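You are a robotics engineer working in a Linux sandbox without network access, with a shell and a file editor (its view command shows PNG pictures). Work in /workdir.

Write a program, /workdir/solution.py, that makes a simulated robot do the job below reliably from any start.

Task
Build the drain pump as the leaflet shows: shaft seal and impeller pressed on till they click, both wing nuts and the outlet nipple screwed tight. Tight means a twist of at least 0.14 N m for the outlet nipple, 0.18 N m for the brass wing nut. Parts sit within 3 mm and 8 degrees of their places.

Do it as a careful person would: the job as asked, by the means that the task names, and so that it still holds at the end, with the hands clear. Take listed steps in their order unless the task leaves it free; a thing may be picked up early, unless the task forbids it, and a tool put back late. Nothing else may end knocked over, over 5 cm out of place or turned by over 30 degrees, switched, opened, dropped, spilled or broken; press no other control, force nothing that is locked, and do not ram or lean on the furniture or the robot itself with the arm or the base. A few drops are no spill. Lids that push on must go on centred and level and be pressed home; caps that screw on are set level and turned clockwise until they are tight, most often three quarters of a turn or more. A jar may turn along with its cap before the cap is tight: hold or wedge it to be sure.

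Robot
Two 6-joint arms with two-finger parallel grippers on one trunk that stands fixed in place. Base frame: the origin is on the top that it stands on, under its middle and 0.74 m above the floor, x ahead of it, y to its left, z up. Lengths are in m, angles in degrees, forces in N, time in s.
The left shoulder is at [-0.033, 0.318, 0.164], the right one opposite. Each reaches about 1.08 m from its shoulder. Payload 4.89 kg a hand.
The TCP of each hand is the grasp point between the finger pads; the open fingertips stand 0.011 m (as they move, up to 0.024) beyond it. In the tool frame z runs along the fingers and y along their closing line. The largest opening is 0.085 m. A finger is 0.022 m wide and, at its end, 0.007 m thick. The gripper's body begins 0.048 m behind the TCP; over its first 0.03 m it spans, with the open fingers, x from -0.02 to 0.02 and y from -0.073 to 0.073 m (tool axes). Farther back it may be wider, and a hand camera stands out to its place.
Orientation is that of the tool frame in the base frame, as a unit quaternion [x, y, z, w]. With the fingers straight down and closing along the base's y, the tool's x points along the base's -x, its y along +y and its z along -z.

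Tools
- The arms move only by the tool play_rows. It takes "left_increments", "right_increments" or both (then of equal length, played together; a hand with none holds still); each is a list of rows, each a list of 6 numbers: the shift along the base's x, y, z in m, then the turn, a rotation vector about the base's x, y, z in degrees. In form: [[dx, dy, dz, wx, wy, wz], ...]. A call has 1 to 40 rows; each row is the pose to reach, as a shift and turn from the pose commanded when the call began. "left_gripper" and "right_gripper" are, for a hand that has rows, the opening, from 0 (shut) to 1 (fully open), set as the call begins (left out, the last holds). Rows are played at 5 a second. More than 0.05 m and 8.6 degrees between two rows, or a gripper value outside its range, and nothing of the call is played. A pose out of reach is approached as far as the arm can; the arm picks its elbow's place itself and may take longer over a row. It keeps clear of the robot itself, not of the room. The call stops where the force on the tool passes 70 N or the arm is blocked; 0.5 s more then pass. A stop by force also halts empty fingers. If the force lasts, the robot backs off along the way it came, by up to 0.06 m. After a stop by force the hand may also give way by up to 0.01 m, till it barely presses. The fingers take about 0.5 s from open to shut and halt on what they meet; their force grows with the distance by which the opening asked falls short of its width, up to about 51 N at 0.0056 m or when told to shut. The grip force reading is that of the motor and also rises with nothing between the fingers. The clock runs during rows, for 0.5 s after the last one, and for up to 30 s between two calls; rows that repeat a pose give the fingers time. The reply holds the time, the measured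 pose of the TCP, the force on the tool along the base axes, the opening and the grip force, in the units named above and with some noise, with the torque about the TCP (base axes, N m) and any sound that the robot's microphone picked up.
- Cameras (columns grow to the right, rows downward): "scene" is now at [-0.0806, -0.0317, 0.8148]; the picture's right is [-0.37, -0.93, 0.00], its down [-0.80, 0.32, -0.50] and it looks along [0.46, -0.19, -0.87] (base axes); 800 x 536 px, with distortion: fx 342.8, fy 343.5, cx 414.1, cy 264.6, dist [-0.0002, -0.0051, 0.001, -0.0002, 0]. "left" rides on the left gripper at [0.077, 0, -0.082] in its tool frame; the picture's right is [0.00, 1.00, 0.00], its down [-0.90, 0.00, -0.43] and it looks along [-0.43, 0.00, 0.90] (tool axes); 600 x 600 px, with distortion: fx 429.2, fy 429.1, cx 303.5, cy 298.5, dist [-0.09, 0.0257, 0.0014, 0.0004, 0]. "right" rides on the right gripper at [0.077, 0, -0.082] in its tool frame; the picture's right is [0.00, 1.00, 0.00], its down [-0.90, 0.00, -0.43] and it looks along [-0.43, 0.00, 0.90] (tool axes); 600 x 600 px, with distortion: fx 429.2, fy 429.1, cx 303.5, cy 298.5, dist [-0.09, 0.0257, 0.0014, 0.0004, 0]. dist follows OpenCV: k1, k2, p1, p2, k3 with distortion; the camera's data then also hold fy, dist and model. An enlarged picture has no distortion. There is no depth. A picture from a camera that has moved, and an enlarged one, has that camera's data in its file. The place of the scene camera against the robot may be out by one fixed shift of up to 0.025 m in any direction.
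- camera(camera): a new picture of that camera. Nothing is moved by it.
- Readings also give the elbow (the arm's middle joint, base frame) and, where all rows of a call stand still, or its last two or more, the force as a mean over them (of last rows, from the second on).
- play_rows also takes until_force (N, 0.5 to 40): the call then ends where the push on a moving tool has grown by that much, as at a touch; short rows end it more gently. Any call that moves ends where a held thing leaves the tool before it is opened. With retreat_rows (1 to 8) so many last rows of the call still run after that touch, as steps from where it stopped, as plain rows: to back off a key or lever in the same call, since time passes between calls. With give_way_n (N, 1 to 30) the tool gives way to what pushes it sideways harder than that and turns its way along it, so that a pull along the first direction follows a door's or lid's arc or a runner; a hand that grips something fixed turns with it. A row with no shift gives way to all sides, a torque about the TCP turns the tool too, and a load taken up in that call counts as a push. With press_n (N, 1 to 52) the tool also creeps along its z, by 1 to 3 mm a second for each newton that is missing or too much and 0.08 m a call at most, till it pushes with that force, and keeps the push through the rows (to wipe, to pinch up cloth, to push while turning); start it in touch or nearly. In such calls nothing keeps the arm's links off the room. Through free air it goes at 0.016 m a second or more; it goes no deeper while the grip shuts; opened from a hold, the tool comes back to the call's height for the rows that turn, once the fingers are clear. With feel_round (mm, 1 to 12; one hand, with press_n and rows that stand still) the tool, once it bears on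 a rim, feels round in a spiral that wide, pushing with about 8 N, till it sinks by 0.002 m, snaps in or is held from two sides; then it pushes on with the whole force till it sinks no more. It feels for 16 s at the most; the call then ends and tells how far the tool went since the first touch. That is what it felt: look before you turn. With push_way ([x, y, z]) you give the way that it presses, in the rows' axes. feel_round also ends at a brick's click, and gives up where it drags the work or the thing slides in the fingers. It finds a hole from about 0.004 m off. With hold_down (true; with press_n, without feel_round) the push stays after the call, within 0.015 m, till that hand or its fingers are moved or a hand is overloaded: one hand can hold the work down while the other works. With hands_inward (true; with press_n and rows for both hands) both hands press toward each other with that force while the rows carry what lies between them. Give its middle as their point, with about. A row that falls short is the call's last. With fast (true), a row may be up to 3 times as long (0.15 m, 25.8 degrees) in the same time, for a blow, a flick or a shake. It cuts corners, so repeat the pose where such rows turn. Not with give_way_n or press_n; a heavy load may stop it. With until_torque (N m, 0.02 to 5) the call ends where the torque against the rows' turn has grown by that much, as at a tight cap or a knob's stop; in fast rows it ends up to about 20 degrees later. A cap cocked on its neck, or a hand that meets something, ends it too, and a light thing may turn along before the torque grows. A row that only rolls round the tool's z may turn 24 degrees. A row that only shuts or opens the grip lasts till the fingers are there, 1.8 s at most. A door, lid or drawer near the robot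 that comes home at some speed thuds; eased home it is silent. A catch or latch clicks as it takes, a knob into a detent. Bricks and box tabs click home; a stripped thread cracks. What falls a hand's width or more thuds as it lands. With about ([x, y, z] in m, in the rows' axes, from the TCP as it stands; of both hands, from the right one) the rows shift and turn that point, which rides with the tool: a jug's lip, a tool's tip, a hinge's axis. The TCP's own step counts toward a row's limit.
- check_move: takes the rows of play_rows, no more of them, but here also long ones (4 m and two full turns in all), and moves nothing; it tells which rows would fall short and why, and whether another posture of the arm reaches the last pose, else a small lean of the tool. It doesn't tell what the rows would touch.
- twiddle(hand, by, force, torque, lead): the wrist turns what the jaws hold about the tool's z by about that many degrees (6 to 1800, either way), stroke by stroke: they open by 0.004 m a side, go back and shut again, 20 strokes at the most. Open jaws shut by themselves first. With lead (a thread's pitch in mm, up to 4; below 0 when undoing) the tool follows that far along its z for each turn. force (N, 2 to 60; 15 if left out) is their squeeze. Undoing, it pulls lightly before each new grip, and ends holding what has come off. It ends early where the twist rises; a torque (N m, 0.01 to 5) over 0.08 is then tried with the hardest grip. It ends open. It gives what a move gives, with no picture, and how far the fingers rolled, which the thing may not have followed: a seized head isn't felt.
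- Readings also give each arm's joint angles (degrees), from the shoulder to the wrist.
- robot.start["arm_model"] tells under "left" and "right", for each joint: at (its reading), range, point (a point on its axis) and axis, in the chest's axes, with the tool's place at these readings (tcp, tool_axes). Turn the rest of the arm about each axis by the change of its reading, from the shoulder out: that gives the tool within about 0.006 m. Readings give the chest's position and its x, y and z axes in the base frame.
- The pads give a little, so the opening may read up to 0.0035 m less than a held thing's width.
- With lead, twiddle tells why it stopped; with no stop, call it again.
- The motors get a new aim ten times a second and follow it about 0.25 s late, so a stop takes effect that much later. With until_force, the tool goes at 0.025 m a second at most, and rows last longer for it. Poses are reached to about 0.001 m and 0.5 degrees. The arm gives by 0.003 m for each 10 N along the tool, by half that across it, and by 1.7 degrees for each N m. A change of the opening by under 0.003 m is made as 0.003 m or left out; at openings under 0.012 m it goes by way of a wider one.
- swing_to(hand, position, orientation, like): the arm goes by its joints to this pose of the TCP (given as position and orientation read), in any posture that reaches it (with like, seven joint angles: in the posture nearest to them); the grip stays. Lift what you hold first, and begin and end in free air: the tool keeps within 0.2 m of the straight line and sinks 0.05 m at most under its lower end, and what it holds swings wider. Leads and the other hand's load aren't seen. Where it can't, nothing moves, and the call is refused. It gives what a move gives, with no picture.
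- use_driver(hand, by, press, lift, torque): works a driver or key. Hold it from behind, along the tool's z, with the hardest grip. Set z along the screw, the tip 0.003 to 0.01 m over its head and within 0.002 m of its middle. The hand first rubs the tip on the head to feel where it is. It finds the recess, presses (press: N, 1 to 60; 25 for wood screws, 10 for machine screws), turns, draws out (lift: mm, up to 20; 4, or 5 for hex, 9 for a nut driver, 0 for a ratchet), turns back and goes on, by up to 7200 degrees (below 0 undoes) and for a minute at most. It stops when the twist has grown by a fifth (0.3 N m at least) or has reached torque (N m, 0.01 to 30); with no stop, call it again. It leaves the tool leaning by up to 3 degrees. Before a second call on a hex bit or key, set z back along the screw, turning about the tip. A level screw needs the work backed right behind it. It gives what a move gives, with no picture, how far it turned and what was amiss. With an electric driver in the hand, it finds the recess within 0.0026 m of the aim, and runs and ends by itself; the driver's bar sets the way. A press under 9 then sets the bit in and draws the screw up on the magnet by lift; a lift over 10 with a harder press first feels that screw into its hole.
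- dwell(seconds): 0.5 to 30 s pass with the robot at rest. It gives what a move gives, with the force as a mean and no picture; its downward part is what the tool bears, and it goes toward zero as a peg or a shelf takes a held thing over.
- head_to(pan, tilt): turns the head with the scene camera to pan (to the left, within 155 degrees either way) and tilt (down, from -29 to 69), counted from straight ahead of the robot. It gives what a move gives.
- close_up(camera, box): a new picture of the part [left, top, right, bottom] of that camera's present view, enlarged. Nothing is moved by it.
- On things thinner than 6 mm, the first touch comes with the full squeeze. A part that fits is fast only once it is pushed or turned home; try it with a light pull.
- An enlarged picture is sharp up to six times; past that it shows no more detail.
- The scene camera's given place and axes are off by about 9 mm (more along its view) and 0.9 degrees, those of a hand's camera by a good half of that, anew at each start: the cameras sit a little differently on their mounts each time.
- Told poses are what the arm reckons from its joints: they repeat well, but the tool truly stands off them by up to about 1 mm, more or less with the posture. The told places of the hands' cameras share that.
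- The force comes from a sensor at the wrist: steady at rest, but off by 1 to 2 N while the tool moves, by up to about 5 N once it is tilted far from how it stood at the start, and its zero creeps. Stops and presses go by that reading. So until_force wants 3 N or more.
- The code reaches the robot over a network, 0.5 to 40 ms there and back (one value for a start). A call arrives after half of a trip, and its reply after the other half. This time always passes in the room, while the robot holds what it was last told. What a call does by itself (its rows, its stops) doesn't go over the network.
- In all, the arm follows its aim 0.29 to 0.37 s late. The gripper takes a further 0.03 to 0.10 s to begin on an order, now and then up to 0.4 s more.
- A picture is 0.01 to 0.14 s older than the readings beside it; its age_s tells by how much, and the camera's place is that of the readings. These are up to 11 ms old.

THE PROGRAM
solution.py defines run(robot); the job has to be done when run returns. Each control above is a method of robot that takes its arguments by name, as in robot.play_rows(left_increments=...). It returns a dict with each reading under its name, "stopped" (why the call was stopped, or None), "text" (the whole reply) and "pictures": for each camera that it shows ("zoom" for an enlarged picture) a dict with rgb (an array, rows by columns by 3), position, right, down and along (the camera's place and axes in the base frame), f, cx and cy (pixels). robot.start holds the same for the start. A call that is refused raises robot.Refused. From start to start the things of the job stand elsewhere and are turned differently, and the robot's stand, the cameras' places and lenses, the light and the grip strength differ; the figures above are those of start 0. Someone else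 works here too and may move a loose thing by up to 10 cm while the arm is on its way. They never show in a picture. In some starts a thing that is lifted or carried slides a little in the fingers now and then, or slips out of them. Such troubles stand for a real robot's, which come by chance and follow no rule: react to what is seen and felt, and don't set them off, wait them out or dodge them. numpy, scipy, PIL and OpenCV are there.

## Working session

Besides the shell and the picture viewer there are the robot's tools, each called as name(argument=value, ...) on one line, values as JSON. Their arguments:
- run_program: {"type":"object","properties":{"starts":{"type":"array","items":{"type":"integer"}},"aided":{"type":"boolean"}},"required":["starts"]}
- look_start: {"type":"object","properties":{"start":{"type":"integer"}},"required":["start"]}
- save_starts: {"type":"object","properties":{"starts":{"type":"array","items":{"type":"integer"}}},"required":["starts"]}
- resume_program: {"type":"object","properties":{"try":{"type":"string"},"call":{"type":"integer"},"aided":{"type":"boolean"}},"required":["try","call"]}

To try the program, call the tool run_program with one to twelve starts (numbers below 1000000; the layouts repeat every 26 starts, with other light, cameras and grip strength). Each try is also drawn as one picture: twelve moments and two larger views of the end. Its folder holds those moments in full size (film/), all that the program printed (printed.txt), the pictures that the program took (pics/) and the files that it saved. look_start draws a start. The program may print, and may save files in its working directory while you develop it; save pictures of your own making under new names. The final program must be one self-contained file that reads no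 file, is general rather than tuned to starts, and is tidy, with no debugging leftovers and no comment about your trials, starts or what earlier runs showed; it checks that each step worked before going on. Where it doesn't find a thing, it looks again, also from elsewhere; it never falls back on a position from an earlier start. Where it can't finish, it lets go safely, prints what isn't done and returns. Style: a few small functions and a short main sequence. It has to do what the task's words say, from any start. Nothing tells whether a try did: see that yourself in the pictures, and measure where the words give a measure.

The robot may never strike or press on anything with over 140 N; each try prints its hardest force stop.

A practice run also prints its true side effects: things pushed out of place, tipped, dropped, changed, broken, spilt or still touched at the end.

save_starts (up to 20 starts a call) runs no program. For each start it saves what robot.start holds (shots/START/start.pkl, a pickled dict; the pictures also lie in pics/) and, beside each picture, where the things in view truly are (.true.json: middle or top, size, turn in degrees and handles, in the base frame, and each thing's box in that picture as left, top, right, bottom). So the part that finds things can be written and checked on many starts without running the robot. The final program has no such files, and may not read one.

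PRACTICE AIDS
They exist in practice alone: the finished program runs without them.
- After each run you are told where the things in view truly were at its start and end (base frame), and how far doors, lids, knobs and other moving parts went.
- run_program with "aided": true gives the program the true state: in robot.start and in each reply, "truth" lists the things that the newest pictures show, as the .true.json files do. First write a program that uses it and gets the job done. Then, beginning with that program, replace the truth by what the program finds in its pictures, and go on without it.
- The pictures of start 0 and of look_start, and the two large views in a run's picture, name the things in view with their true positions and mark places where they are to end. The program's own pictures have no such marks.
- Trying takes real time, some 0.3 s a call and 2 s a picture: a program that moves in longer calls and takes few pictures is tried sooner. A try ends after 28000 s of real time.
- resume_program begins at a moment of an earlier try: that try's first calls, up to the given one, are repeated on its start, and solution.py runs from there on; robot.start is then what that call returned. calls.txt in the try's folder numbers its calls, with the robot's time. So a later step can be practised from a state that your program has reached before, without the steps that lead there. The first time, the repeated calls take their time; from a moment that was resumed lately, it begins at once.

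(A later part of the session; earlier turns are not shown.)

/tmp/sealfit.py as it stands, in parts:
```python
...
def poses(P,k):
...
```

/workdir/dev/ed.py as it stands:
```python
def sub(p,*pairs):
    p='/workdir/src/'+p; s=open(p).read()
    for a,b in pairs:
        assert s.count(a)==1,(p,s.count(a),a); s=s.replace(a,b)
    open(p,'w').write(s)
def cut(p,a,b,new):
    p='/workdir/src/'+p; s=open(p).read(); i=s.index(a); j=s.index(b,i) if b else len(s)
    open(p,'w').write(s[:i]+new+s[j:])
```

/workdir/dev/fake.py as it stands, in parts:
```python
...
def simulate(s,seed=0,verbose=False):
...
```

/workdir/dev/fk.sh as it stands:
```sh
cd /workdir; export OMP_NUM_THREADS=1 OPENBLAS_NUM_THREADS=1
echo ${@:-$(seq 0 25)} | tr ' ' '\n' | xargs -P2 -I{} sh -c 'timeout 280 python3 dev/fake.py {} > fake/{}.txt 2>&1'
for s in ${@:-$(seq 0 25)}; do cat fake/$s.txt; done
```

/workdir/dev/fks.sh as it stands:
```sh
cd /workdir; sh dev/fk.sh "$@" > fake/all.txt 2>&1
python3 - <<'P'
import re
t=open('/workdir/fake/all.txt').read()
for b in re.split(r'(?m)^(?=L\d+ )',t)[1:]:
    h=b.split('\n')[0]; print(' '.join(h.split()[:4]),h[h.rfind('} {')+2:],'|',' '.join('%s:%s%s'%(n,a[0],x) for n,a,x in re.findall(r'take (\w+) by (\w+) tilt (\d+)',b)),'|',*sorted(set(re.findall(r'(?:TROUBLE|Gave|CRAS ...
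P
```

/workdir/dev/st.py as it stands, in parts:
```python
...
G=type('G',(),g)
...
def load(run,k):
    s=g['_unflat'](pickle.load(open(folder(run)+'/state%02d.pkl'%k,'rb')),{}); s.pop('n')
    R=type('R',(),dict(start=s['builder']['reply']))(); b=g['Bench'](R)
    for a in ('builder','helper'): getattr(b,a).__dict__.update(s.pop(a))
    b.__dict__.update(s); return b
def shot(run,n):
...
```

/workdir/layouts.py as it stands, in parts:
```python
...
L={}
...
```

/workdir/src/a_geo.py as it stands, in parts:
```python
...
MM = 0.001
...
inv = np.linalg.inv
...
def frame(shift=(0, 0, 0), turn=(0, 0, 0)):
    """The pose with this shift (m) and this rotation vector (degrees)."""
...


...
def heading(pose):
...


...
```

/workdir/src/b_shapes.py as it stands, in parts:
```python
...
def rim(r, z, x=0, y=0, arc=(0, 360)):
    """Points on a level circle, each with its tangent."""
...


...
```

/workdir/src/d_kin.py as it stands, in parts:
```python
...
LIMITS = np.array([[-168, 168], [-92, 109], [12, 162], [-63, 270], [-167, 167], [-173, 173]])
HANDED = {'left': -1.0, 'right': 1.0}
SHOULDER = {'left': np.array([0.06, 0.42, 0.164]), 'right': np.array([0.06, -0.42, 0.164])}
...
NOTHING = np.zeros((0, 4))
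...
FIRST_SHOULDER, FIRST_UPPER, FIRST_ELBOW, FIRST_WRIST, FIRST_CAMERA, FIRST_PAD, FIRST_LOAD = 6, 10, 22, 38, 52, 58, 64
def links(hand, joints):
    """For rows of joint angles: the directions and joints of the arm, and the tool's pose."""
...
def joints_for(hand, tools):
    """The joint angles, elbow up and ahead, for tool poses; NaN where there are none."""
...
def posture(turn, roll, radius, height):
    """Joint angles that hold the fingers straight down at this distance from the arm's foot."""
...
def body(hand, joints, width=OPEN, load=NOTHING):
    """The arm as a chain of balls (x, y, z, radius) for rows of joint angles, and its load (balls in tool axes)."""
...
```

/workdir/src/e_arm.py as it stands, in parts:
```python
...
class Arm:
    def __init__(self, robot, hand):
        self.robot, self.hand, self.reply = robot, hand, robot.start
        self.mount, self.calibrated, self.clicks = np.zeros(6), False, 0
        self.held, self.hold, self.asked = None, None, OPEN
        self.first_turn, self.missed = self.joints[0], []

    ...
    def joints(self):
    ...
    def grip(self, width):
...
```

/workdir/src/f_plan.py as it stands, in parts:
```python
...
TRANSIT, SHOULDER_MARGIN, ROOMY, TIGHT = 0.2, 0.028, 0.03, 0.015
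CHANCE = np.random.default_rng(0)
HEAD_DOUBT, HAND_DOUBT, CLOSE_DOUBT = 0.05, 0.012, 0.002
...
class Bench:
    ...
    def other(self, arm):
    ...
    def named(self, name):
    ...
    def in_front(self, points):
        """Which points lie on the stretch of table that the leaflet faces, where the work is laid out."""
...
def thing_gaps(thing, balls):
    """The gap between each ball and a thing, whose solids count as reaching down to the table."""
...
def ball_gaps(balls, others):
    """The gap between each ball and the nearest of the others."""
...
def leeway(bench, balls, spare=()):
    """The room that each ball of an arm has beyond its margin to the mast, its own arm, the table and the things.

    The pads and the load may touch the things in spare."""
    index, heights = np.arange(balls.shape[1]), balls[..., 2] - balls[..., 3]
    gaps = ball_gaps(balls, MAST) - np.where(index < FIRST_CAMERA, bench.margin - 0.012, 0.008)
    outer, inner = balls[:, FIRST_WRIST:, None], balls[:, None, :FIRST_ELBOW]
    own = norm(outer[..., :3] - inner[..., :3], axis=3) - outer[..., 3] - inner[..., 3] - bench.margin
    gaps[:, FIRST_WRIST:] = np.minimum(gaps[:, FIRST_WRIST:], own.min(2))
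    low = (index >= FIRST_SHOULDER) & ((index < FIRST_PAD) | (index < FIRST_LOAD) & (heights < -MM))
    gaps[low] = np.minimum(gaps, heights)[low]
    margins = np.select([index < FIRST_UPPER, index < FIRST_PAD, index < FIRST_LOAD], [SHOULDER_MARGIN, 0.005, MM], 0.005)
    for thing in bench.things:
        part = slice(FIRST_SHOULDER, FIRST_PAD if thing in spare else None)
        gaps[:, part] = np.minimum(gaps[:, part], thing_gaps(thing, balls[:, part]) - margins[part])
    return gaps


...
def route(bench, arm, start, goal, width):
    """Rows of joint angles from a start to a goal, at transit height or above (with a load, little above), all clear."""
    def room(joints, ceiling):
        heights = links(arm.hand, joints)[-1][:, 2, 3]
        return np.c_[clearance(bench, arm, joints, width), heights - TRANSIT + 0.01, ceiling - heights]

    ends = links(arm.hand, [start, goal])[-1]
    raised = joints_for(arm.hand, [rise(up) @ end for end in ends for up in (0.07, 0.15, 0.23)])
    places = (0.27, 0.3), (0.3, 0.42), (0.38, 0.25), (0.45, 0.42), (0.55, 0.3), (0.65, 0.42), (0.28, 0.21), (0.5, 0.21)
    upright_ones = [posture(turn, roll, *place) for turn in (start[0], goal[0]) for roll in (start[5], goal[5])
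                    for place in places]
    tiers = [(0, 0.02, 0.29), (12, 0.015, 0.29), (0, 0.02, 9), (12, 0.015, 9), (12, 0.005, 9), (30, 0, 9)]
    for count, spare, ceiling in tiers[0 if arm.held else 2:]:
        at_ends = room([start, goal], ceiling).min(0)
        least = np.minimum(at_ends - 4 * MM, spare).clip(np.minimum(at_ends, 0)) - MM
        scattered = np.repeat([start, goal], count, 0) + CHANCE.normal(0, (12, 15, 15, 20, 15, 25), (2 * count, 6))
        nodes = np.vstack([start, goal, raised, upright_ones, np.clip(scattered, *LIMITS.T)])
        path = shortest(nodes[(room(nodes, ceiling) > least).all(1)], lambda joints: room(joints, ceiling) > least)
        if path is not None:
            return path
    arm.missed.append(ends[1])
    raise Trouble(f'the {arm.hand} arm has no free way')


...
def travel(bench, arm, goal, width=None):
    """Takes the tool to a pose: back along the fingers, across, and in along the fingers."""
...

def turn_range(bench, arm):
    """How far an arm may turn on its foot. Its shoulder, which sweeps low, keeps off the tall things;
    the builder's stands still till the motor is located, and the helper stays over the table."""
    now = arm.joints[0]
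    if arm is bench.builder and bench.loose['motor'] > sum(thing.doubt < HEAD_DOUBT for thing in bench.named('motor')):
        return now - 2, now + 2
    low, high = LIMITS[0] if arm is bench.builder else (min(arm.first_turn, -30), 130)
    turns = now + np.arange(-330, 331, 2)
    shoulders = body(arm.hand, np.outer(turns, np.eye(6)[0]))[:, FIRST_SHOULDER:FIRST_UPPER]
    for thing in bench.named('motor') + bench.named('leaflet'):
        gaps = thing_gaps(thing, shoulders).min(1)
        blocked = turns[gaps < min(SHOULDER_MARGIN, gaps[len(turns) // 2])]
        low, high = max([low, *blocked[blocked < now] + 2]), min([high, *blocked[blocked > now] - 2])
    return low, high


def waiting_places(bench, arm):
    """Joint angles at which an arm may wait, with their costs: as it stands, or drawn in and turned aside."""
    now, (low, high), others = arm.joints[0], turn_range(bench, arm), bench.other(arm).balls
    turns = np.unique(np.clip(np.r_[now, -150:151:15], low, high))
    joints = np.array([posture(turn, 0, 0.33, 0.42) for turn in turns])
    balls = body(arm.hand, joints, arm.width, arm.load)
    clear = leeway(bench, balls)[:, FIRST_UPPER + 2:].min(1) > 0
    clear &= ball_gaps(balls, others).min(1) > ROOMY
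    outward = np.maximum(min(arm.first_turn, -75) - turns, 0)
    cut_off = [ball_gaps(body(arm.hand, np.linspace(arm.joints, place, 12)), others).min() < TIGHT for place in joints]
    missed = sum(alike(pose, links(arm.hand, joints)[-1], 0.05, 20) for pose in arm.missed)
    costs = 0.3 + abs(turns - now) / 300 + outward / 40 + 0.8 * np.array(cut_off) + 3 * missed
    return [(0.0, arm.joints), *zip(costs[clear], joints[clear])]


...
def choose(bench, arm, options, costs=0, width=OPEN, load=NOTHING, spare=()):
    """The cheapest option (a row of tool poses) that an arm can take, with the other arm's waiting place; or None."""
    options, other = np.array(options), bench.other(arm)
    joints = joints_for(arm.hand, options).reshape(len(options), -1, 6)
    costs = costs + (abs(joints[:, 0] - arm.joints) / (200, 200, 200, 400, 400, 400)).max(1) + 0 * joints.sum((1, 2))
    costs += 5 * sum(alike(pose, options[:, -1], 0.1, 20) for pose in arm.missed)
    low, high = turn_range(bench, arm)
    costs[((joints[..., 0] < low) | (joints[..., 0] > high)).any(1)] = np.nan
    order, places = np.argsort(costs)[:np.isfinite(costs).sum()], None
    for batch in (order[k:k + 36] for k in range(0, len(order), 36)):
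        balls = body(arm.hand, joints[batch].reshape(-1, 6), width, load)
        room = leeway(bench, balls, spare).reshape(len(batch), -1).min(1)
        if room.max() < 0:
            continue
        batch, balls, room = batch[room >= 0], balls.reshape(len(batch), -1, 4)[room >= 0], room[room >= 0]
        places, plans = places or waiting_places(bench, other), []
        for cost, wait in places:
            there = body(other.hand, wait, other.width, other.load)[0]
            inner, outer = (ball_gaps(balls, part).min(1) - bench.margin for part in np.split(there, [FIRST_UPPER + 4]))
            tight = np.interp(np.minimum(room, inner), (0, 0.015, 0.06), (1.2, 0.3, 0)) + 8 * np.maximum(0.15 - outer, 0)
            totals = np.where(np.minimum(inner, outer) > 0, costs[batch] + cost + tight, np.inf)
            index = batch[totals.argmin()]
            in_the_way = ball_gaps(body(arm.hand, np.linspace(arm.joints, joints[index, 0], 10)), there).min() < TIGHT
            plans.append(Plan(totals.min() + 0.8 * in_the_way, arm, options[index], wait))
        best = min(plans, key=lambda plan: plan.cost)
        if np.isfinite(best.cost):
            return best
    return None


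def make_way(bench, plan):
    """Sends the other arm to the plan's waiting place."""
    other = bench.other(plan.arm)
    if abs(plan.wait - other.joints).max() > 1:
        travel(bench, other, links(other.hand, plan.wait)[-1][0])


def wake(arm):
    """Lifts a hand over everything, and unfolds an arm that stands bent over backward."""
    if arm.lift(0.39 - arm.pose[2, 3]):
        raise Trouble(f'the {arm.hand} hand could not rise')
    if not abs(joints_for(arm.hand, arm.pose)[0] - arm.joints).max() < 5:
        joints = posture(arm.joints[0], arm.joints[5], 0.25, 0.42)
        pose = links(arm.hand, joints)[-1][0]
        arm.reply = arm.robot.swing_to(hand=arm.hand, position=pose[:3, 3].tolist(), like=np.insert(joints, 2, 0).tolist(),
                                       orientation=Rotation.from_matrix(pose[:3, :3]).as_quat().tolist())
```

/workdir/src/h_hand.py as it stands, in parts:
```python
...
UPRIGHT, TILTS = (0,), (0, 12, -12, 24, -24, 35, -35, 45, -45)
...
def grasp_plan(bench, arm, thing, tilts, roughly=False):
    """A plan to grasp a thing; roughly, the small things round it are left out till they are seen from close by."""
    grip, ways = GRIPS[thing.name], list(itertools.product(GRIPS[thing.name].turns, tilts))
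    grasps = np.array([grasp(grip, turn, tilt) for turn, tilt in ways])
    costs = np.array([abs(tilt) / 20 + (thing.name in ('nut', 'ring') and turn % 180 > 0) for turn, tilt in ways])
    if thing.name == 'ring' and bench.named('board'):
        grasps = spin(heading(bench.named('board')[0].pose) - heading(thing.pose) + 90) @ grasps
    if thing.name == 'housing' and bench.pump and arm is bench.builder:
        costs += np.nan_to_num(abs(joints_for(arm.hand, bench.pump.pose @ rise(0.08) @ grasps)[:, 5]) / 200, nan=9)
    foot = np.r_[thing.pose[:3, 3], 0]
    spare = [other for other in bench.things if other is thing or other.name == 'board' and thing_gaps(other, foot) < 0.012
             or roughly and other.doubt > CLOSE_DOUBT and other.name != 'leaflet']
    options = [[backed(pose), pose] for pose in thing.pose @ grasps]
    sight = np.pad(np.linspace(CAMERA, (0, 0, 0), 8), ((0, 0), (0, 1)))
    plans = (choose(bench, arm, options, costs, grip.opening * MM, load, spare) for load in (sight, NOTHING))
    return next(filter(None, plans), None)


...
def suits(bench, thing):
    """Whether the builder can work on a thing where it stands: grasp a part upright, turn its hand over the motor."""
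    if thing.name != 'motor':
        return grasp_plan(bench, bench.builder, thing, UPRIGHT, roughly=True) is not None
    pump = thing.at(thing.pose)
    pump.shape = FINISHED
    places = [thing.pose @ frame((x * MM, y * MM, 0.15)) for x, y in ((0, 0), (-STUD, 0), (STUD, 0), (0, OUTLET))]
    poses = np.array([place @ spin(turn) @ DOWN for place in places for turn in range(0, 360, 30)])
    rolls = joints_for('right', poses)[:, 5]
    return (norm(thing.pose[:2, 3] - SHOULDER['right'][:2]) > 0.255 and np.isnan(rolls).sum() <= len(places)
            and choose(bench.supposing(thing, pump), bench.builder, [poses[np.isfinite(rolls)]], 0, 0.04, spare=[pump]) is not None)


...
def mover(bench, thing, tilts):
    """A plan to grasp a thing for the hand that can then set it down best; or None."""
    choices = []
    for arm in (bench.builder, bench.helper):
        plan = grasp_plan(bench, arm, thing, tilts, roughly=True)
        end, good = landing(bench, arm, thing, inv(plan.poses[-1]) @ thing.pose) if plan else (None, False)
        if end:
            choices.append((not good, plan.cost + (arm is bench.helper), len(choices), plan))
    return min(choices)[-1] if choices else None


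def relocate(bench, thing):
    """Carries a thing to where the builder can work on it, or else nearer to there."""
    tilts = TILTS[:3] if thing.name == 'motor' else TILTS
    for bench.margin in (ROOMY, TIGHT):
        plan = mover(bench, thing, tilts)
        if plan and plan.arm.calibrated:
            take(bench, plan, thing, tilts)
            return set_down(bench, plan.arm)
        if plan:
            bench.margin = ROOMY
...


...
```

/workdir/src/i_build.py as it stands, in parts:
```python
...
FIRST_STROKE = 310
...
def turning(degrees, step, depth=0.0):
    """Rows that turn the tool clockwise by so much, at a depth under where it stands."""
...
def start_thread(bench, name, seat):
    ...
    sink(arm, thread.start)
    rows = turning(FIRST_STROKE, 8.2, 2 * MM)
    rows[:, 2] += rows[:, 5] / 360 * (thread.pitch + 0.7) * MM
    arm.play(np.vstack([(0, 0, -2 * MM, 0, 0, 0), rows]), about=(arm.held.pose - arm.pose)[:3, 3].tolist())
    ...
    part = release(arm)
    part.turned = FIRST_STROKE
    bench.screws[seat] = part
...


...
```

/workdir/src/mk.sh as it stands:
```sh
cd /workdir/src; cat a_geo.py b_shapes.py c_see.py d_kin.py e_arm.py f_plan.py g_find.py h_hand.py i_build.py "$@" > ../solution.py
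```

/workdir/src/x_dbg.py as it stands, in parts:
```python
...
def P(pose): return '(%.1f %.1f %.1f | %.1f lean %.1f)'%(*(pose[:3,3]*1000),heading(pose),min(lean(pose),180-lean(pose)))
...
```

View /workdir/v/side.png

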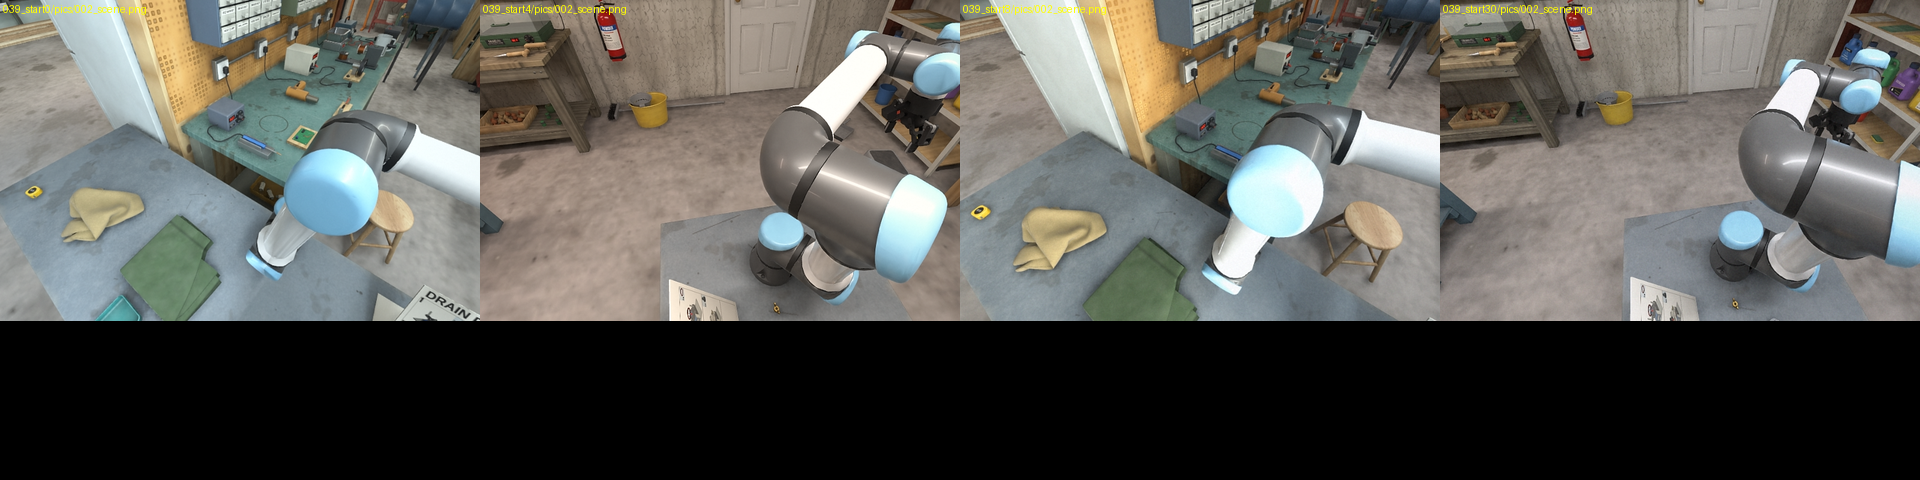

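```bash
cd /workdir && python3 - <<'E'
import sys; sys.path.insert(0,'dev')
from ed import *
cut('f_plan.py','def turn_range','def waiting_places','''def turn_range(bench, arm):
    """How far an arm may turn on its foot. Its shoulder, which sweeps low, keeps off the tall things; the builder's
    stands still till the motor is located, and the helper turns outward only where it stays over the work's table."""
    now = arm.joints[0]
    if arm is bench.builder and bench.loose['motor'] > sum(thing.doubt < HEAD_DOUBT for thing in bench.named('motor')):
        return now - 2, now + 2
    turns = now + np.arange(-330, 331, 2)
    balls = body(arm.hand, posture(0, 0, *DRAWN_IN) + np.outer(turns, np.eye(6)[0]))
    blocked = abs(turns) > LIMITS[0, 1]
    if arm is bench.helper:
        over_table = bench.in_front(balls[:, FIRST_UPPER - 1, :3]) & bench.in_front(balls[:, FIRST_PAD, :3])
        blocked |= (turns > 130) | (turns < min(arm.first_turn, -30)) & ~over_table
    for thing in bench.named('motor') + bench.named('leaflet'):
        gaps = thing_gaps(thing, balls[:, FIRST_SHOULDER:FIRST_UPPER]).min(1)
        blocked |= gaps < min(SHOULDER_MARGIN, gaps[len(turns) // 2])
    return turns[blocked & (turns < now)].max() + 2, turns[blocked & (turns > now)].min() - 2


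''')
sub('f_plan.py',("CHANCE = np","DRAWN_IN, MISS_COST = (0.33, 0.42), 6\nCHANCE = np"),
 ("posture(turn, 0, 0.33, 0.42) for turn in turns","posture(turn, 0, *DRAWN_IN) for turn in turns"),
 ("costs += 5 * sum(","costs += MISS_COST * sum("))
sub('h_hand.py',("""    plans = (choose(bench, arm, options, costs, grip.opening * MM, load, spare) for load in (sight, NOTHING))
    return next(filter(None, plans), None)
""","""    plan = choose(bench, arm, options, costs, grip.opening * MM, sight, spare)
    if plan and plan.cost < MISS_COST:
        return plan
    return choose(bench, arm, options, costs, grip.opening * MM, NOTHING, spare)
"""),
("""        return grasp_plan(bench, bench.builder, thing, UPRIGHT, roughly=True) is not None
""","""        plan = grasp_plan(bench, bench.builder, thing, UPRIGHT, roughly=True)
        return plan is not None and plan.cost < 2 * MISS_COST
"""),
("""            choices.append((not good, plan.cost + (arm is bench.helper), len(choices), plan))
    return min(choices)[-1] if choices else None
""","""            choices.append((plan.cost + (arm is bench.helper) + 4 * (not good), plan))
    return min(choices, key=lambda choice: choice[0])[1] if choices else None
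"""),
("""    for bench.margin in (ROOMY, TIGHT):
        plan = mover(bench, thing, tilts)
        if plan and plan.arm.calibrated:
""","""    for bench.margin in (ROOMY, TIGHT):
        plan = mover(bench, thing, tilts)
        if plan and plan.cost > MISS_COST and bench.margin == ROOMY:
            continue
        if plan and plan.arm.calibrated:
"""))
E
cat > /tmp/a.py <<'E'
import sys; sys.path.insert(0,'/workdir/dev')
from st import *
import itertools
b=load('036_start56',11)
nut=[t for t in b.named('nut')][0]; nut.pose=G.frame((.0298,.2836,0),(0,0,-80)); nut.doubt=.002
for arm in (b.builder,b.helper): print(arm.hand,arm.joints,G.turn_range(b,arm))
for b.margin in (.03,.015):
  for arm in (b.builder,b.helper):
    for r in (True,False):
        p=G.grasp_plan(b,arm,nut,G.TILTS,r); print(b.margin,arm.hand,r,p and (round(p.cost,2),G.P(p.poses[-1]),p.wait.round()))
E
python3 /tmp/a.py; grep -n 'leaflet' runs/036_start60/log.txt | head; tail -5 runs/036_start60/printed.txt | cut -c1-300
```

```text
right [ 46.4  -9.4 123.1 113.7  90.4  63.9] (np.float64(-167.6), np.float64(166.4))
left [  0.2 -24.3  97.9  73.7  90.2   0. ] (np.float64(-31.799999999999997), np.float64(58.2))
0.03 right True None
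0.03 right False None
0.03 left True None
0.03 left False None
0.015 right True (np.float64(4.72), '(30.7 278.5 28.4 | -80.0 lean 24.0)', array([ 45., -24.,  98.,  74.,  90.,   0.]))
0.015 right False (np.float64(4.72), '(30.7 278.5 28.4 | -80.0 lean 24.0)', array([ 45., -24.,  98.,  74.,  90.,   0.]))
0.015 left True (np.float64(3.9), '(32.0 278.9 28.4 | -65.0 lean 24.0)', array([ 30., -24.,  98.,  74.,  90.,   0.]))
0.015 left False (np.float64(3.9), '(32.0 278.9 28.4 | -65.0 lean 24.0)', array([ 30., -24.,  98.,  74.,  90.,   0.]))
8:   inv leaflet (486.9 -83.2 0.0 | -42.5 lean 0.0) doubt 0.012 score 0.54
END t=1184 pics=176 cpu=105 
```

```bash
cd /workdir && python3 - <<'E'
import sys; sys.path.insert(0,'dev')
from ed import *
sub('f_plan.py',("""        over_table = bench.in_front(balls[:, FIRST_UPPER - 1, :3]) & bench.in_front(balls[:, FIRST_PAD, :3])
        blocked |= (turns > 130) | (turns < min(arm.first_turn, -30)) & ~over_table
""","""        blocked |= (abs(turns - 20) > 110) | (turns < arm.inmost) & ~bench.in_front(balls[:, FIRST_UPPER - 1, :3])
"""),("outward = np.maximum(min(arm.first_turn, -75) - turns, 0)","outward = np.maximum(arm.inmost - turns, 0)"),
("arm.inmost) & ~","arm.outmost) & ~"),("arm.inmost - turns","arm.outmost - turns"))
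sub('e_arm.py',("self.first_turn, self.missed = self.joints[0], []","self.outmost, self.missed = min(self.joints[0], OUTMOST[hand]), []"))
sub('d_kin.py',("HANDED = {","OUTMOST = {'left': -30, 'right': -75}\nHANDED = {"))
E
sed -i "s/^    b.__dict__.update(s); return b/    b.__dict__.update(s)\n    for a in (b.builder,b.helper):\n        if hasattr(a,'first_turn'): a.outmost=min(a.first_turn,g['OUTMOST'][a.hand])\n    return b/" dev/st.py
python3 /tmp/a.py; grep -n 'leaflet' runs/036_start60/film.png 2>/dev/null; python3 - <<'E'
import sys; sys.path.insert(0,'/workdir')
from layouts import L
print([t for t in L[8] if t['name']=='leaflet'])
E
ls runs/036_start60/film; grep -n 'STEP\|TROUBLE' runs/036_start60/log.txt
```

```text
right [ 46.4  -9.4 123.1 113.7  90.4  63.9] (np.float64(-167.6), np.float64(166.4))
left [  0.2 -24.3  97.9  73.7  90.2   0. ] (np.float64(-89.8), np.float64(58.2))
0.03 right True (np.float64(5.2), '(29.8 283.5 27.8 | -95.0 lean 12.0)', array([-90., -24.,  98.,  74.,  90.,   0.]))
0.03 right False (np.float64(5.2), '(29.8 283.5 27.8 | -95.0 lean 12.0)', array([-90., -24.,  98.,  74.,  90.,   0.]))
0.03 left True None
0.03 left False None
0.015 right True (np.float64(3.78), '(29.8 283.5 27.8 | -80.0 lean 12.0)', array([-75., -24.,  98.,  74.,  90.,   0.]))
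0.015 right False (np.float64(3.78), '(29.8 283.5 27.8 | -80.0 lean 12.0)', array([-75., -24.,  98.,  74.,  90.,   0.]))
0.015 left True (np.float64(3.9), '(32.0 278.9 28.4 | -65.0 lean 24.0)', array([ 30., -24.,  98.,  74.,  90.,   0.]))
0.015 left False (np.float64(3.9), '(32.0 278.9 28.4 | -65.0 lean 24.0)', array([ 30., -24.,  98.,  74.,  90.,   0.]))
[{'name': 'leaflet', 'centre': [0.466, -0.087, 0.133], 'size': [0.42, 0.193, 0.265], 'yaw': -43.0, 'tilt': 0, 'foot_top_z': [0.0, 0.265]}]
00_0s.png
01_50s.png
02_94s.png
03_146s.png
04_215s.png
05_300s.png
06_373s.png
07_521s.png
08_727s.png
09_898s.png
10_1051s.png
11_1184s.png
1:STEP 0 raise the hands call 0 t=0 cpu=1
5:STEP 1 find the parts call 3 t=4 cpu=1
19:STEP 2 stand the motor ready call 49 t=115 cpu=33
35:STEP 3 put the seal on call 93 t=206 cpu=42
67:STEP 4 press the seal home call 141 t=276 cpu=46
74:STEP 5 put the impeller on call 149 t=285 cpu=46
90:STEP 6 press the impeller home call 175 t=318 cpu=49
97:STEP 7 lay the ring round the boss call 183 t=327 cpu=49
114:STEP 8 put the housing on call 208 t=356 cpu=51
163:STEP 9 start the first wing nut call 274 t=499 cpu=86
183:STEP 10 run the first wing nut down call 310 t=560 cpu=88
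207:STEP 11 start the second wing nut call 338 t=639 cpu=89
227:STEP 12 run the second wing nut down call 372 t=697 cpu=91
251:STEP 13 tighten the wing nuts call 400 t=771 cpu=92
379:STEP 14 put the ball in call 572 t=996 cpu=98
395:STEP 15 start the nipple call 598 t=1023 cpu=100
416:STEP 16 run the nipple down call 633 t=1076 cpu=103
428:STEP 17 tighten the nipple call 648 t=1110 cpu=104
```

View /workdir/runs/036_start60/film.png

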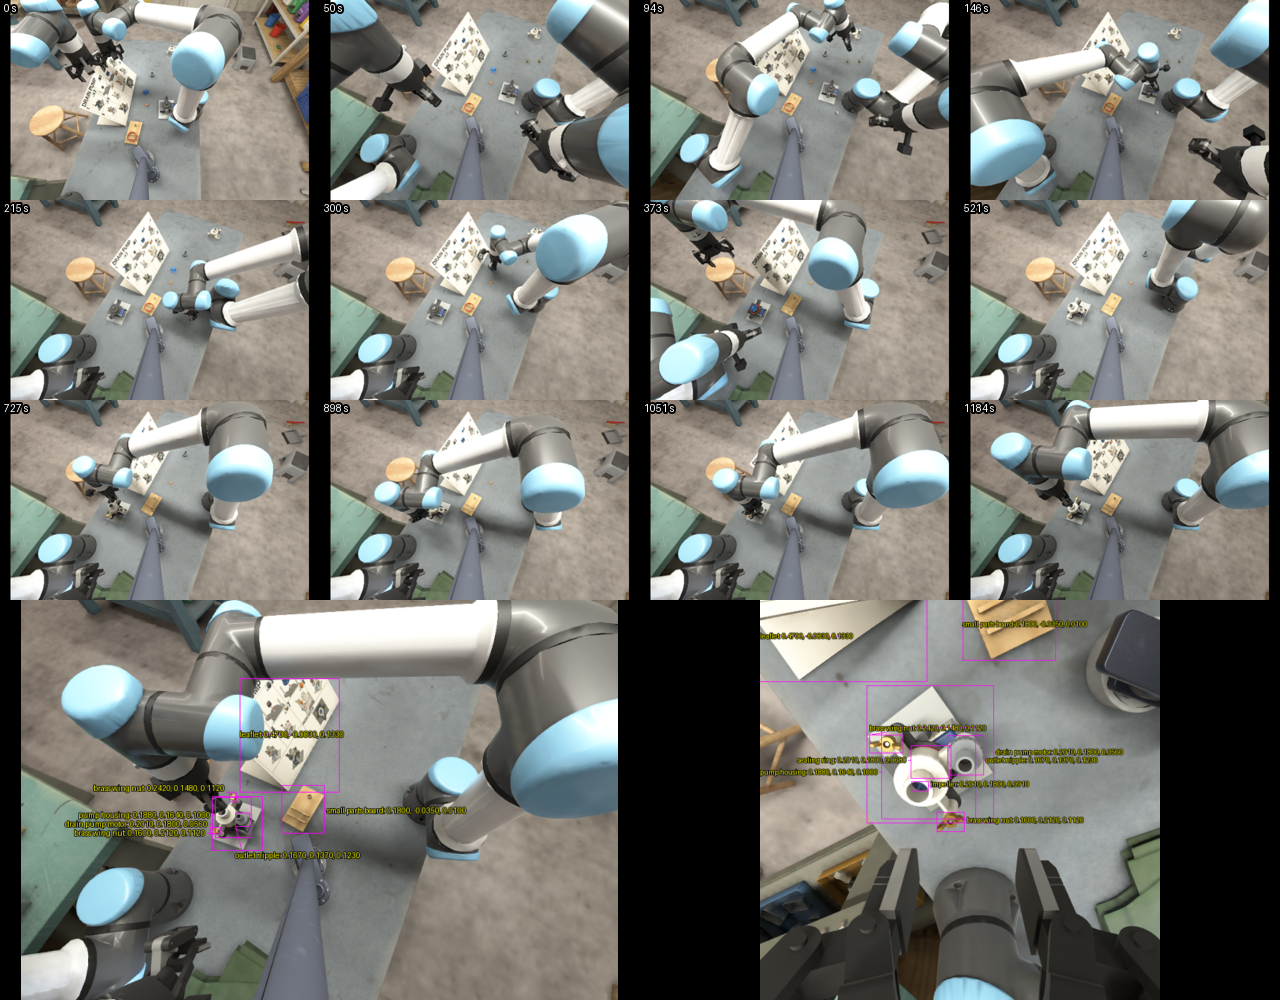

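```bash
cd /workdir && cat > /tmp/a.py <<'E'
import sys,re,glob; sys.path.insert(0,'/workdir/dev')
from st import *
for f in sorted(glob.glob('/workdir/runs/03[056]_start*/log.txt')):
    s=int(re.search(r'start(\d+)',f)[1]); t=[t for t in L[s%26] if t['name']=='leaflet']
    m=re.search(r'inv leaflet \((\S+) (\S+) \S+ \| (\S+).*score (\S+)',open(f).read())
    if not m: continue
    T=G.frame((*t[0]['centre'][:2],0),(0,0,t[0]['yaw'])) if t else G.frame((-.181,.113,0),(0,0,90))
    e=G.inv(T)@G.frame((float(m[1])/1e3,float(m[2])/1e3,0),(0,0,float(m[3])))
    print(s,s%26,(e[:2,3]*1e3).round(),round(G.heading(e),1),m[4],end=' ;  ' if s%2 else '\n')
E
python3 /tmp/a.py
```

```text
26 0 [7. 6.] -1.1 0.58
27 1 [-4.  8.] -0.1 0.61 ;  28 2 [ 9. 15.] 1.9 0.52
29 3 [10.  4.] -0.9 0.63 ;  30 4 [ 1. 14.] -2.1 0.38
31 5 [ 9. -4.] -2.1 0.57 ;  32 6 [-0. -4.] 3.4 0.61
35 9 [6. 1.] -0.8 0.61 ;  36 10 [-36.  -2.] -5.1 0.39
37 11 [4. 6.] 0.8 0.66 ;  38 12 [10. -4.] -0.8 0.68
39 13 [-3.  7.] -0.9 0.62 ;  40 14 [ 3. -2.] -4.3 0.64
41 15 [9. 4.] -0.6 0.60 ;  42 16 [ 2. 11.] 0.3 0.62
43 17 [-3. -1.] 2.1 0.58 ;  44 18 [3. 3.] 0.7 0.42
45 19 [7. 7.] -0.2 0.62 ;  46 20 [4. 5.] -0.2 0.60
47 21 [12. -2.] -0.7 0.62 ;  48 22 [ 6. 13.] 0.1 0.60
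49 23 [7. 5.] -1.3 0.64 ;  50 24 [-2.  7.] -2.0 0.60
51 25 [1. 7.] -1.3 0.66 ;  52 0 [-3. 18.] -2.4 0.59
53 1 [11. 17.] 2.3 0.59 ;  54 2 [ 9. 10.] -1.4 0.63
55 3 [-2.  5.] -3.0 0.68 ;  56 4 [ 8. 18.] -1.2 0.28
57 5 [9. 2.] -1.9 0.61 ;  58 6 [5. 5.] -1.0 0.60
59 7 [7. 3.] 1.6 0.60 ;  60 8 [13. 17.] 0.5 0.54
61 9 [ 5. 12.] -0.2 0.58 ;  62 10 [-33.   3.] -3.5 0.29
```

```bash
cd /workdir && python3 - <<'E'
import sys; sys.path.insert(0,'dev')
from ed import *
sub('f_plan.py',("""        gaps[:, part] = np.minimum(gaps[:, part], thing_gaps(thing, balls[:, part]) - margins[part])
""","""        margin = np.maximum(margins[part], 0.016 * (thing.name == 'leaflet'))
        gaps[:, part] = np.minimum(gaps[:, part], thing_gaps(thing, balls[:, part]) - margin)
"""))
E
sh dev/fks.sh
```

```text
L0 t=575 h=[0.03/0.11/0.19] cpu=11 {} | seal:r12 impeller:r35 | 
L1 t=562 h=[0.04/0.05/0.1] cpu=10 {} | impeller:r24 nipple:r12 | 
L2 t=738 h=[0.02/0.04/0.12] cpu=19 {} | seal:r24 impeller:r12 nut:r12 ball:r35 nipple:r35 | 
L3 t=653 h=[0.04/0.14/0.22] cpu=22 {} | motor:r0 seal:r12 impeller:r12 | 
L4 t=179 h=[0.02/0.13/0.24] cpu=76 {} | impeller:r12 ring:r12 housing:r12 | Gave up: the left arm has no free way. Not done: put the housing on TROUBLE lay_housing: the left arm has no free way 
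L5 t=632 h=[0.04/0.1/0.16] cpu=16 {} | motor:r0 seal:r12 impeller:r24 ring:r12 | 
L6 t=520 h=[0.03/0.09/0.15] cpu=9 {} | impeller:r12 | 
L7 t=504 h=[0.04/0.1/0.16] cpu=7 {} |  | 
L8 t=835 h=[0.07/0.14/0.18] cpu=24 {} | motor:l0 seal:r35 | 
L9 t=546 h=[0.03/0.07/0.14] cpu=9 {} | impeller:r12 ball:r12 | 
L10 t=699 h=[0.03/0.08/0.17] cpu=14 {'right-arm': (0.018, 'lay_housing', 231)} | ring:r24 housing:l12 nut:r35 nut:r45 ball:r12 nipple:r12 | 
L11 t=714 h=[0.03/0.09/0.22] cpu=16 {} | motor:l0 seal:r35 impeller:r12 ring:l0 nut:r35 ball:r35 | 
L12 t=598 h=[0.04/0.04/0.08] cpu=11 {} | motor:l0 ball:r24 | 
L13 t=637 h=[0.04/0.06/0.13] cpu=12 {} | nut:l0 ball:l0 nipple:r35 | 
L14 t=570 h=[0.03/0.04/0.1] cpu=9 {} | impeller:r12 ball:r24 | 
L15 t=649 h=[0.04/0.04/0.08] cpu=12 {} | seal:r35 impeller:l0 nut:r12 nipple:r24 | 
L16 t=612 h=[0.03/0.06/0.19] cpu=12 {} | seal:r12 impeller:l12 nut:r12 | 
L17 t=644 h=[0.04/0.17/0.29] cpu=16 {} | motor:l0 impeller:r24 | 
L18 t=607 h=[0.04/0.13/0.17] cpu=16 {} | motor:r12 impeller:r12 | 
L19 t=673 h=[0.03/0.13/0.22] cpu=16 {} | motor:l0 impeller:r24 nut:r12 ball:r24 | 
L20 t=562 h=[0.03/0.06/0.18] cpu=10 {} | impeller:r12 nut:r24 | 
L21 t=657 h=[0.03/0.11/0.18] cpu=17 {} | motor:l0 seal:r12 impeller:r24 | 
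L22 t=578 h=[0.04/0.06/0.13] cpu=9 {} | seal:r12 impeller:r24 | 
L23 t=566 h=[0.03/0.05/0.12] cpu=10 {} | seal:r12 impeller:r35 | 
L24 t=544 h=[0.02/0.05/0.11] cpu=9 {} | seal:r24 nut:r12 | 
L25 t=633 h=[0.04/0.09/0.17] cpu=13 {} | motor:l12 seal:r12 impeller:r35 ball:r12 | 
```

```bash
cd /workdir && cat fake/4.txt | cut -c1-1500; cat dev/why.py; cat > /tmp/a.py <<'E'
import sys; sys.path.insert(0,'/workdir/dev')
import fake, numpy as np
np.set_printoptions(precision=3,suppress=True,linewidth=170)
import data
lib0=fake.lib
def lib(*m):
    g=lib0(*m); r=g['route']
    def route(bench,arm,start,goal,width):
        try: return r(bench,arm,start,goal,width)
        except g['Trouble']:
            print('NO WAY',arm.hand,start.round(),goal.round(),'other',bench.other(arm).joints.round(),arm.held and arm.held.name,bench.other(arm).held and bench.other(arm).held.name,g['turn_range'](bench,arm))
            c=g['clearance'](bench,arm,g['between'](start,goal),width); print(c.min(1).round(3),c.argmin(1)); import traceback; print([f.name for f in traceback.extract_stack()][4:]); raise SystemExit
    g['route']=route; return g
fake.lib=lib
fake.simulate(int(sys.argv[1]))
E
python3 /tmp/a.py 4
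```

```text
L4 t=179 h=[0.02/0.13/0.24] cpu=76 motor [0.216, 0.003] r=0.45 turns {'left': [-39, 30], 'right': [40, 78]} {}
    find_parts t=23; cal on motor 4 views, vis 1.0; stand_motor t=38; take impeller by right tilt 12; put impeller [ 0.17 -0.15] by right; take ring by right tilt 12; put ring [0.11 0.12] by right; take housing by right tilt 12; TROUBLE lay_housing: the left arm has no free way; Gave up: the left arm has no free way. Not done: put the housing on; start the first wing nut; run the first w
import sys; sys.path.insert(0,'/workdir/dev')
from fake import *
np.set_printoptions(precision=3,suppress=True,linewidth=170)
def why(g,b,arm,thing,tilts=None):
    G=type('G',(),g); grip=G.GRIPS[thing.name]; tilts=tilts or G.TILTS
    print(arm.hand,'range',G.turn_range(b,arm),'now',arm.joints.round())
    rows=[]
    for turn in grip.turns:
        for tilt in tilts:
            pose=thing.pose@G.grasp(grip,turn,tilt); q=G.joints_for(arm.hand,np.array([G.backed(pose),pose]))
            if not np.isfinite(q).all(): continue
            balls=G.body(arm.hand,q,grip.opening*.001); lw=G.leeway(b,balls,[thing]); i=np.unravel_index(lw.argmin(),lw.shape)
            per={t.name:G.thing_gaps(t,balls[i]).round(3) for t in b.things if t is not thing}; k=min(per,key=per.get)
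            o=b.other(arm); best=max((G.ball_gaps(balls,G.body(o.hand,w,o.width)[0]).min(),w[0]) for c,w in G.waiting_places(b,o))
            rows.append((min(lw.min(),best[0]-.03),turn,tilt,q[1].round(),round(lw.min(),3),i,k,per[k],np.round(best,3)))
    for r in sorted(rows,key=lambda r:-r[0])[:4]: print('  ',r)
if __name__=='__main__':
    g,robot,T=simulate(int(sys.argv[1])); b=robot.bench
    for t in b.named(sys.argv[2]):
        print(t.pose[:3,3],t.doubt)
        for arm in (b.builder,b.helper): why(g,b,arm,t)
NO WAY left [ 30. -24.  98.  74.  90.   0.] [-45. -24.  98.  74.  90.   0.] other [ 74.  17. 111. 127.  78. -99.] None housing (np.float64(-89.99642597947599), np.float64(38.00357402052401))
[ 0.014  0.01   0.007  0.003 -0.    -0.003 -0.006 -0.009 -0.012 -0.015 -0.018 -0.02  -0.022 -0.024 -0.025 -0.027 -0.028 -0.029 -0.029 -0.029 -0.029 -0.029 -0.028 -0.027
 -0.026 -0.024 -0.022 -0.02  -0.018 -0.015 -0.013 -0.01  -0.007 -0.004 -0.001  0.003  0.006  0.01   0.012  0.011  0.01   0.009  0.008  0.008  0.008  0.008  0.008  0.009
  0.009  0.01   0.01   0.011] [ 9  9  9  9  9  9  9  9  9  9  9  9  9  9  9  9  9  9  9  9  9  9  9  9  9  9  9  9  9  9  9  9  9  9  9  9  9  9 15 15 15 15 15 15 15 15 15 16 16 16 16 16]
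['attempt', 'wrapped', 'lay_housing', 'fetch', 'make_handy', 'relocate', 'set_down', 'go', 'make_way', 'travel', 'route']
```

```bash
cd /workdir && python3 - <<'E'
import sys; sys.path.insert(0,'dev')
from ed import *
cut('f_plan.py','def make_way','def wake','''def wait_at(bench, arm, joints):
    if abs(joints - arm.joints).max() > 1:
        travel(bench, arm, links(arm.hand, joints)[-1][0])


def make_way(bench, plan):
    """Sends the other arm to the plan's waiting place; if it cannot get by, the plan's own arm steps aside first."""
    arm, other = plan.arm, bench.other(plan.arm)
    try:
        wait_at(bench, other, plan.wait)
    except Trouble:
        passing = sweep(other, plan.wait).reshape(-1, 4)
        _, aside = min(waiting_places(bench, arm),
                       key=lambda place: place[0] - 100 * min(ball_gaps(body(arm.hand, place[1]), passing).min(), 0.06))
        wait_at(bench, arm, aside)
        wait_at(bench, other, plan.wait)


''')
sub('f_plan.py',("def waiting_places(",'''def sweep(arm, joints):
    """The balls of an arm on its direct way to some joint angles."""
    return body(arm.hand, np.linspace(arm.joints, joints, 12))


def waiting_places('''),
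("ball_gaps(body(arm.hand, np.linspace(arm.joints, place, 12)), others).min() < TIGHT for place in joints]","ball_gaps(sweep(arm, place), others).min() < TIGHT for place in joints]"),
("ball_gaps(body(arm.hand, np.linspace(arm.joints, joints[index, 0], 10)), there).min()","ball_gaps(sweep(arm, joints[index, 0]), there).min()"))
E
sh dev/fks.sh 4 10; cat fake/4.txt fake/10.txt | cut -c1-900
```

```text
L4 t=606 h=[0.04/0.17/0.36] cpu=26 {} | impeller:r12 ring:r12 housing:r12 nut:r12 nipple:r12 | CRASH Traceback (most recent call last): TROUBLE start_thread('nipple',): the right arm has no free way e.py", line 62, in play_rows
    assert np.isfinite(q).all(),('unreachable',h,r.step,r.q[h].round(),p[:3,3])
           ~~~~~~~~~~~~~~~~~~^^
AssertionError: ('unreachable', 'right', "start_thread('nipple',)", array([ 49.,   4., 116., 120.,  90., 168.]), array([0.26944349, 0.02137462, 0.14709749]))


L10 t=699 h=[0.03/0.08/0.17] cpu=13 {'right-arm': (0.018, 'lay_housing', 231)} | ring:r24 housing:l12 nut:r35 nut:r45 ball:r12 nipple:r12 | 
L4 t=606 h=[0.04/0.17/0.36] cpu=26 motor [0.216, 0.003] r=0.45 turns {'left': [-90, 30], 'right': [40, 83]} {}
    find_parts t=23; cal on motor 4 views, vis 1.0; stand_motor t=38; take impeller by right tilt 12; put impeller [ 0.17 -0.15] by right; take ring by right tilt 12; put ring [0.11 0.12] by right; take housing by right tilt 12; put housing [0.14 0.15] by right; take nut by right tilt 12; put nut [0.02 0.21] by right; take nipple by right tilt 12; put nipple [0.02 0.21] by right; TROUBLE start_thread('nipple',): the right arm has no free way; put nipple [0.02 0.21] by right; CRASH Traceback (most recent call last):
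  File "/workdir/dev/fake.py", line 111, in simulate
    try: g['run'](robot)
         ~~~~~~~~^^^^^^^
  File "i_build", line 386, in run
  File "/workdir/dev/fake.py", line 108, in attempt
    return att(bench,wrapped,*d)
  File "i_build", line 356, in attempt
  File "/workdir/dev/fake.py", line 104, in wrapped
    try: step(bench,*d)
         ~~~~^^^^^^^^^^
  File "i_build", line 215, in start_thread
  File "e_arm", line 44, in play
  File "/workdir/dev/fake.py", line 62, in play_rows
    assert np.isfinite(q).all(),('unreachable',h,r.step,r.q[h].round(),p[:3,3])
           ~~~~~~~~~~~~~~~~~~^^
AssertionError: ('unreachable', 'right', "start_thread('nipple',)", array([ 49.,   4., 116., 120.,  90., 168.]), array([0.26944349, 0.02137462, 0.14709749]))

L10 t=699 h=[0.03/0.08/0.17] cpu=13 motor [0.197, 0.079] r=0.52 turns {'left': [-75, 32], 'right': [5, 81]} {'right-arm': (0.018, 'lay_housing', 231)}
    find_parts t=31; cal on motor 4 views, vis 1.0; stand_motor t=51; take ring by right tilt 24; put ring [ 0.17 -0.15] by right; cal on motor 4 views, vis 1.0; take housing by left tilt 12; put housing [0.2  0.27] by left; take nut by right tilt 35; put nut [ 0.17 -0.09] by right; take nut by right tilt 45; put nut [ 0.17 -0.09] by right; take ball by right tilt 12; put ball [ 0.17 -0.09] by right; take nipple by right tilt 12; put nipple [ 0.17 -0.12] by right
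```

```bash
cd /workdir && sed -i "s/            print('NO WAY'/            if arm.hand=='left': raise\n            print('NO WAY'/" /tmp/a.py && cp /tmp/a.py dev/noway.py && python3 dev/noway.py 4
```

```text
NO WAY right [ 81.  20.  88. 108.  90.  87.] [  49.    1.  111.  112.   90. -155.] other [-90. -24.  98.  74.  90.   0.] nipple None (np.float64(-166.62265875694595), np.float64(167.37734124305405))
[ 0.001 -0.002 -0.005 -0.008 -0.009 -0.011 -0.012 -0.012 -0.012 -0.012 -0.011 -0.009 -0.008 -0.005 -0.003 -0.002 -0.     0.002  0.004  0.007  0.009  0.013  0.015  0.017
  0.02   0.023  0.026  0.029  0.033  0.036  0.039  0.042  0.043  0.042  0.041  0.041  0.04   0.04   0.04   0.04   0.04   0.04   0.038  0.037  0.035  0.034  0.034  0.034
  0.034  0.034] [47 47 47 47 47 47 47 47 47 47 47 47 47 47 47 47 47 47 47 47 47 47 47 47 47 47 47 47 47 47 47 47 70 70 70 69 69 69 68 68 68 69 69 68 68 68 68 67 67 67]
['attempt', 'wrapped', 'start_thread', 'line_up', 'hover', 'go', 'travel', 'route']
```

```bash
cd /workdir && python3 - <<'E'
import sys; sys.path.insert(0,'dev')
from ed import *
sub('f_plan.py',("""    places = (0.27, 0.3),""","""    sideways = joints_for(arm.hand, [frame(shift) @ tool for tool in links(arm.hand, np.linspace(start, goal, 5)[1:-1])[-1]
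                                     for shift in rim(4, 0)[::2, :3] * 0.015])
    places = (0.27, 0.3),"""),
("[start, goal, raised, upright_ones,","[start, goal, raised, sideways, upright_ones,"),
("""    outward = np.maximum(arm.outmost - turns, 0)
""",""),
("""    costs = 0.3 + abs(turns - now) / 300 + outward / 40 + 0.8 * np.array(cut_off) + 3 * missed
    return [(0.0, arm.joints), *zip(costs[clear], joints[clear])]
""","""    costs = 0.3 + abs(turns - now) / 300 + 0.8 * np.array(cut_off) + 3 * missed
    places = [(0.0, arm.joints), *zip(costs[clear], joints[clear])]
    return [(cost + max(arm.outmost - place[0], 0) / 40, place) for cost, place in places]
"""))
sub('i_build.py',("    rows = turning(FIRST_STROKE, 8.2, 2 * MM)\n","    stroke = min(FIRST_STROKE, LIMITS[5, 1] - 5 - arm.joints[5])\n    rows = turning(stroke, 8.2, 2 * MM)\n"),
("part.turned = FIRST_STROKE","part.turned = stroke"))
E
sh dev/fks.sh
```

```text
L0 t=573 h=[0.03/0.09/0.13] cpu=11 {} | seal:r12 impeller:r35 | 
L1 t=562 h=[0.04/0.05/0.1] cpu=10 {} | impeller:r24 nipple:r12 | 
L2 t=733 h=[0.02/0.04/0.12] cpu=18 {} | seal:r24 impeller:r12 nut:r12 ball:r35 nipple:r35 | 
L3 t=647 h=[0.04/0.14/0.22] cpu=28 {} | motor:r0 seal:r12 impeller:r12 | 
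L4 t=683 h=[0.03/0.18/0.36] cpu=22 {} | impeller:r12 ring:r12 housing:r12 nut:r12 nipple:l12 | 
L5 t=631 h=[0.04/0.1/0.16] cpu=19 {} | motor:r0 seal:r12 impeller:r24 ring:r12 | 
L6 t=522 h=[0.03/0.1/0.17] cpu=9 {} | impeller:r12 | 
L7 t=504 h=[0.04/0.1/0.16] cpu=7 {} |  | 
L8 t=816 h=[0.07/0.15/0.18] cpu=33 {} | motor:l0 seal:r35 | TROUBLE stand_motor: the right arm has no free way 
L9 t=546 h=[0.03/0.07/0.14] cpu=9 {} | impeller:r12 ball:r12 | 
L10 t=703 h=[0.03/0.08/0.17] cpu=14 {'right-arm': (0.018, 'lay_housing', 230)} | ring:r24 housing:l12 nut:r35 nut:r45 ball:r12 nipple:r12 | 
L11 t=709 h=[0.03/0.04/0.15] cpu=15 {} | motor:l0 seal:r35 impeller:r12 ring:l0 nut:r35 ball:r35 | 
L12 t=597 h=[0.04/0.05/0.09] cpu=10 {} | motor:l0 ball:r24 | 
L13 t=629 h=[0.03/0.06/0.13] cpu=16 {} | nut:l0 ball:l0 nipple:r35 | TROUBLE start_thread('nut',): the left arm has no free way 
L14 t=570 h=[0.03/0.04/0.1] cpu=9 {} | impeller:r12 ball:r24 | 
L15 t=648 h=[0.04/0.06/0.17] cpu=13 {} | seal:r35 impeller:l0 nut:r12 nipple:r24 | 
L16 t=612 h=[0.03/0.05/0.17] cpu=13 {} | seal:r12 impeller:l12 nut:r12 | 
L17 t=636 h=[0.04/0.15/0.18] cpu=20 {} | motor:l0 impeller:r24 | 
L18 t=607 h=[0.04/0.14/0.19] cpu=20 {} | motor:r12 impeller:r12 | 
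L19 t=673 h=[0.03/0.12/0.19] cpu=17 {} | motor:l0 impeller:r24 nut:r12 ball:r24 | 
L20 t=562 h=[0.03/0.06/0.18] cpu=10 {} | impeller:r12 nut:r24 | 
L21 t=654 h=[0.03/0.12/0.18] cpu=19 {} | motor:l0 seal:r12 impeller:r24 | 
L22 t=577 h=[0.04/0.06/0.13] cpu=9 {} | seal:r12 impeller:r24 | 
L23 t=565 h=[0.03/0.05/0.12] cpu=10 {} | seal:r12 impeller:r35 | 
L24 t=544 h=[0.02/0.05/0.11] cpu=9 {} | seal:r24 nut:r12 | 
L25 t=632 h=[0.04/0.09/0.17] cpu=14 {} | motor:l12 seal:r12 impeller:r35 ball:r12 | 
```

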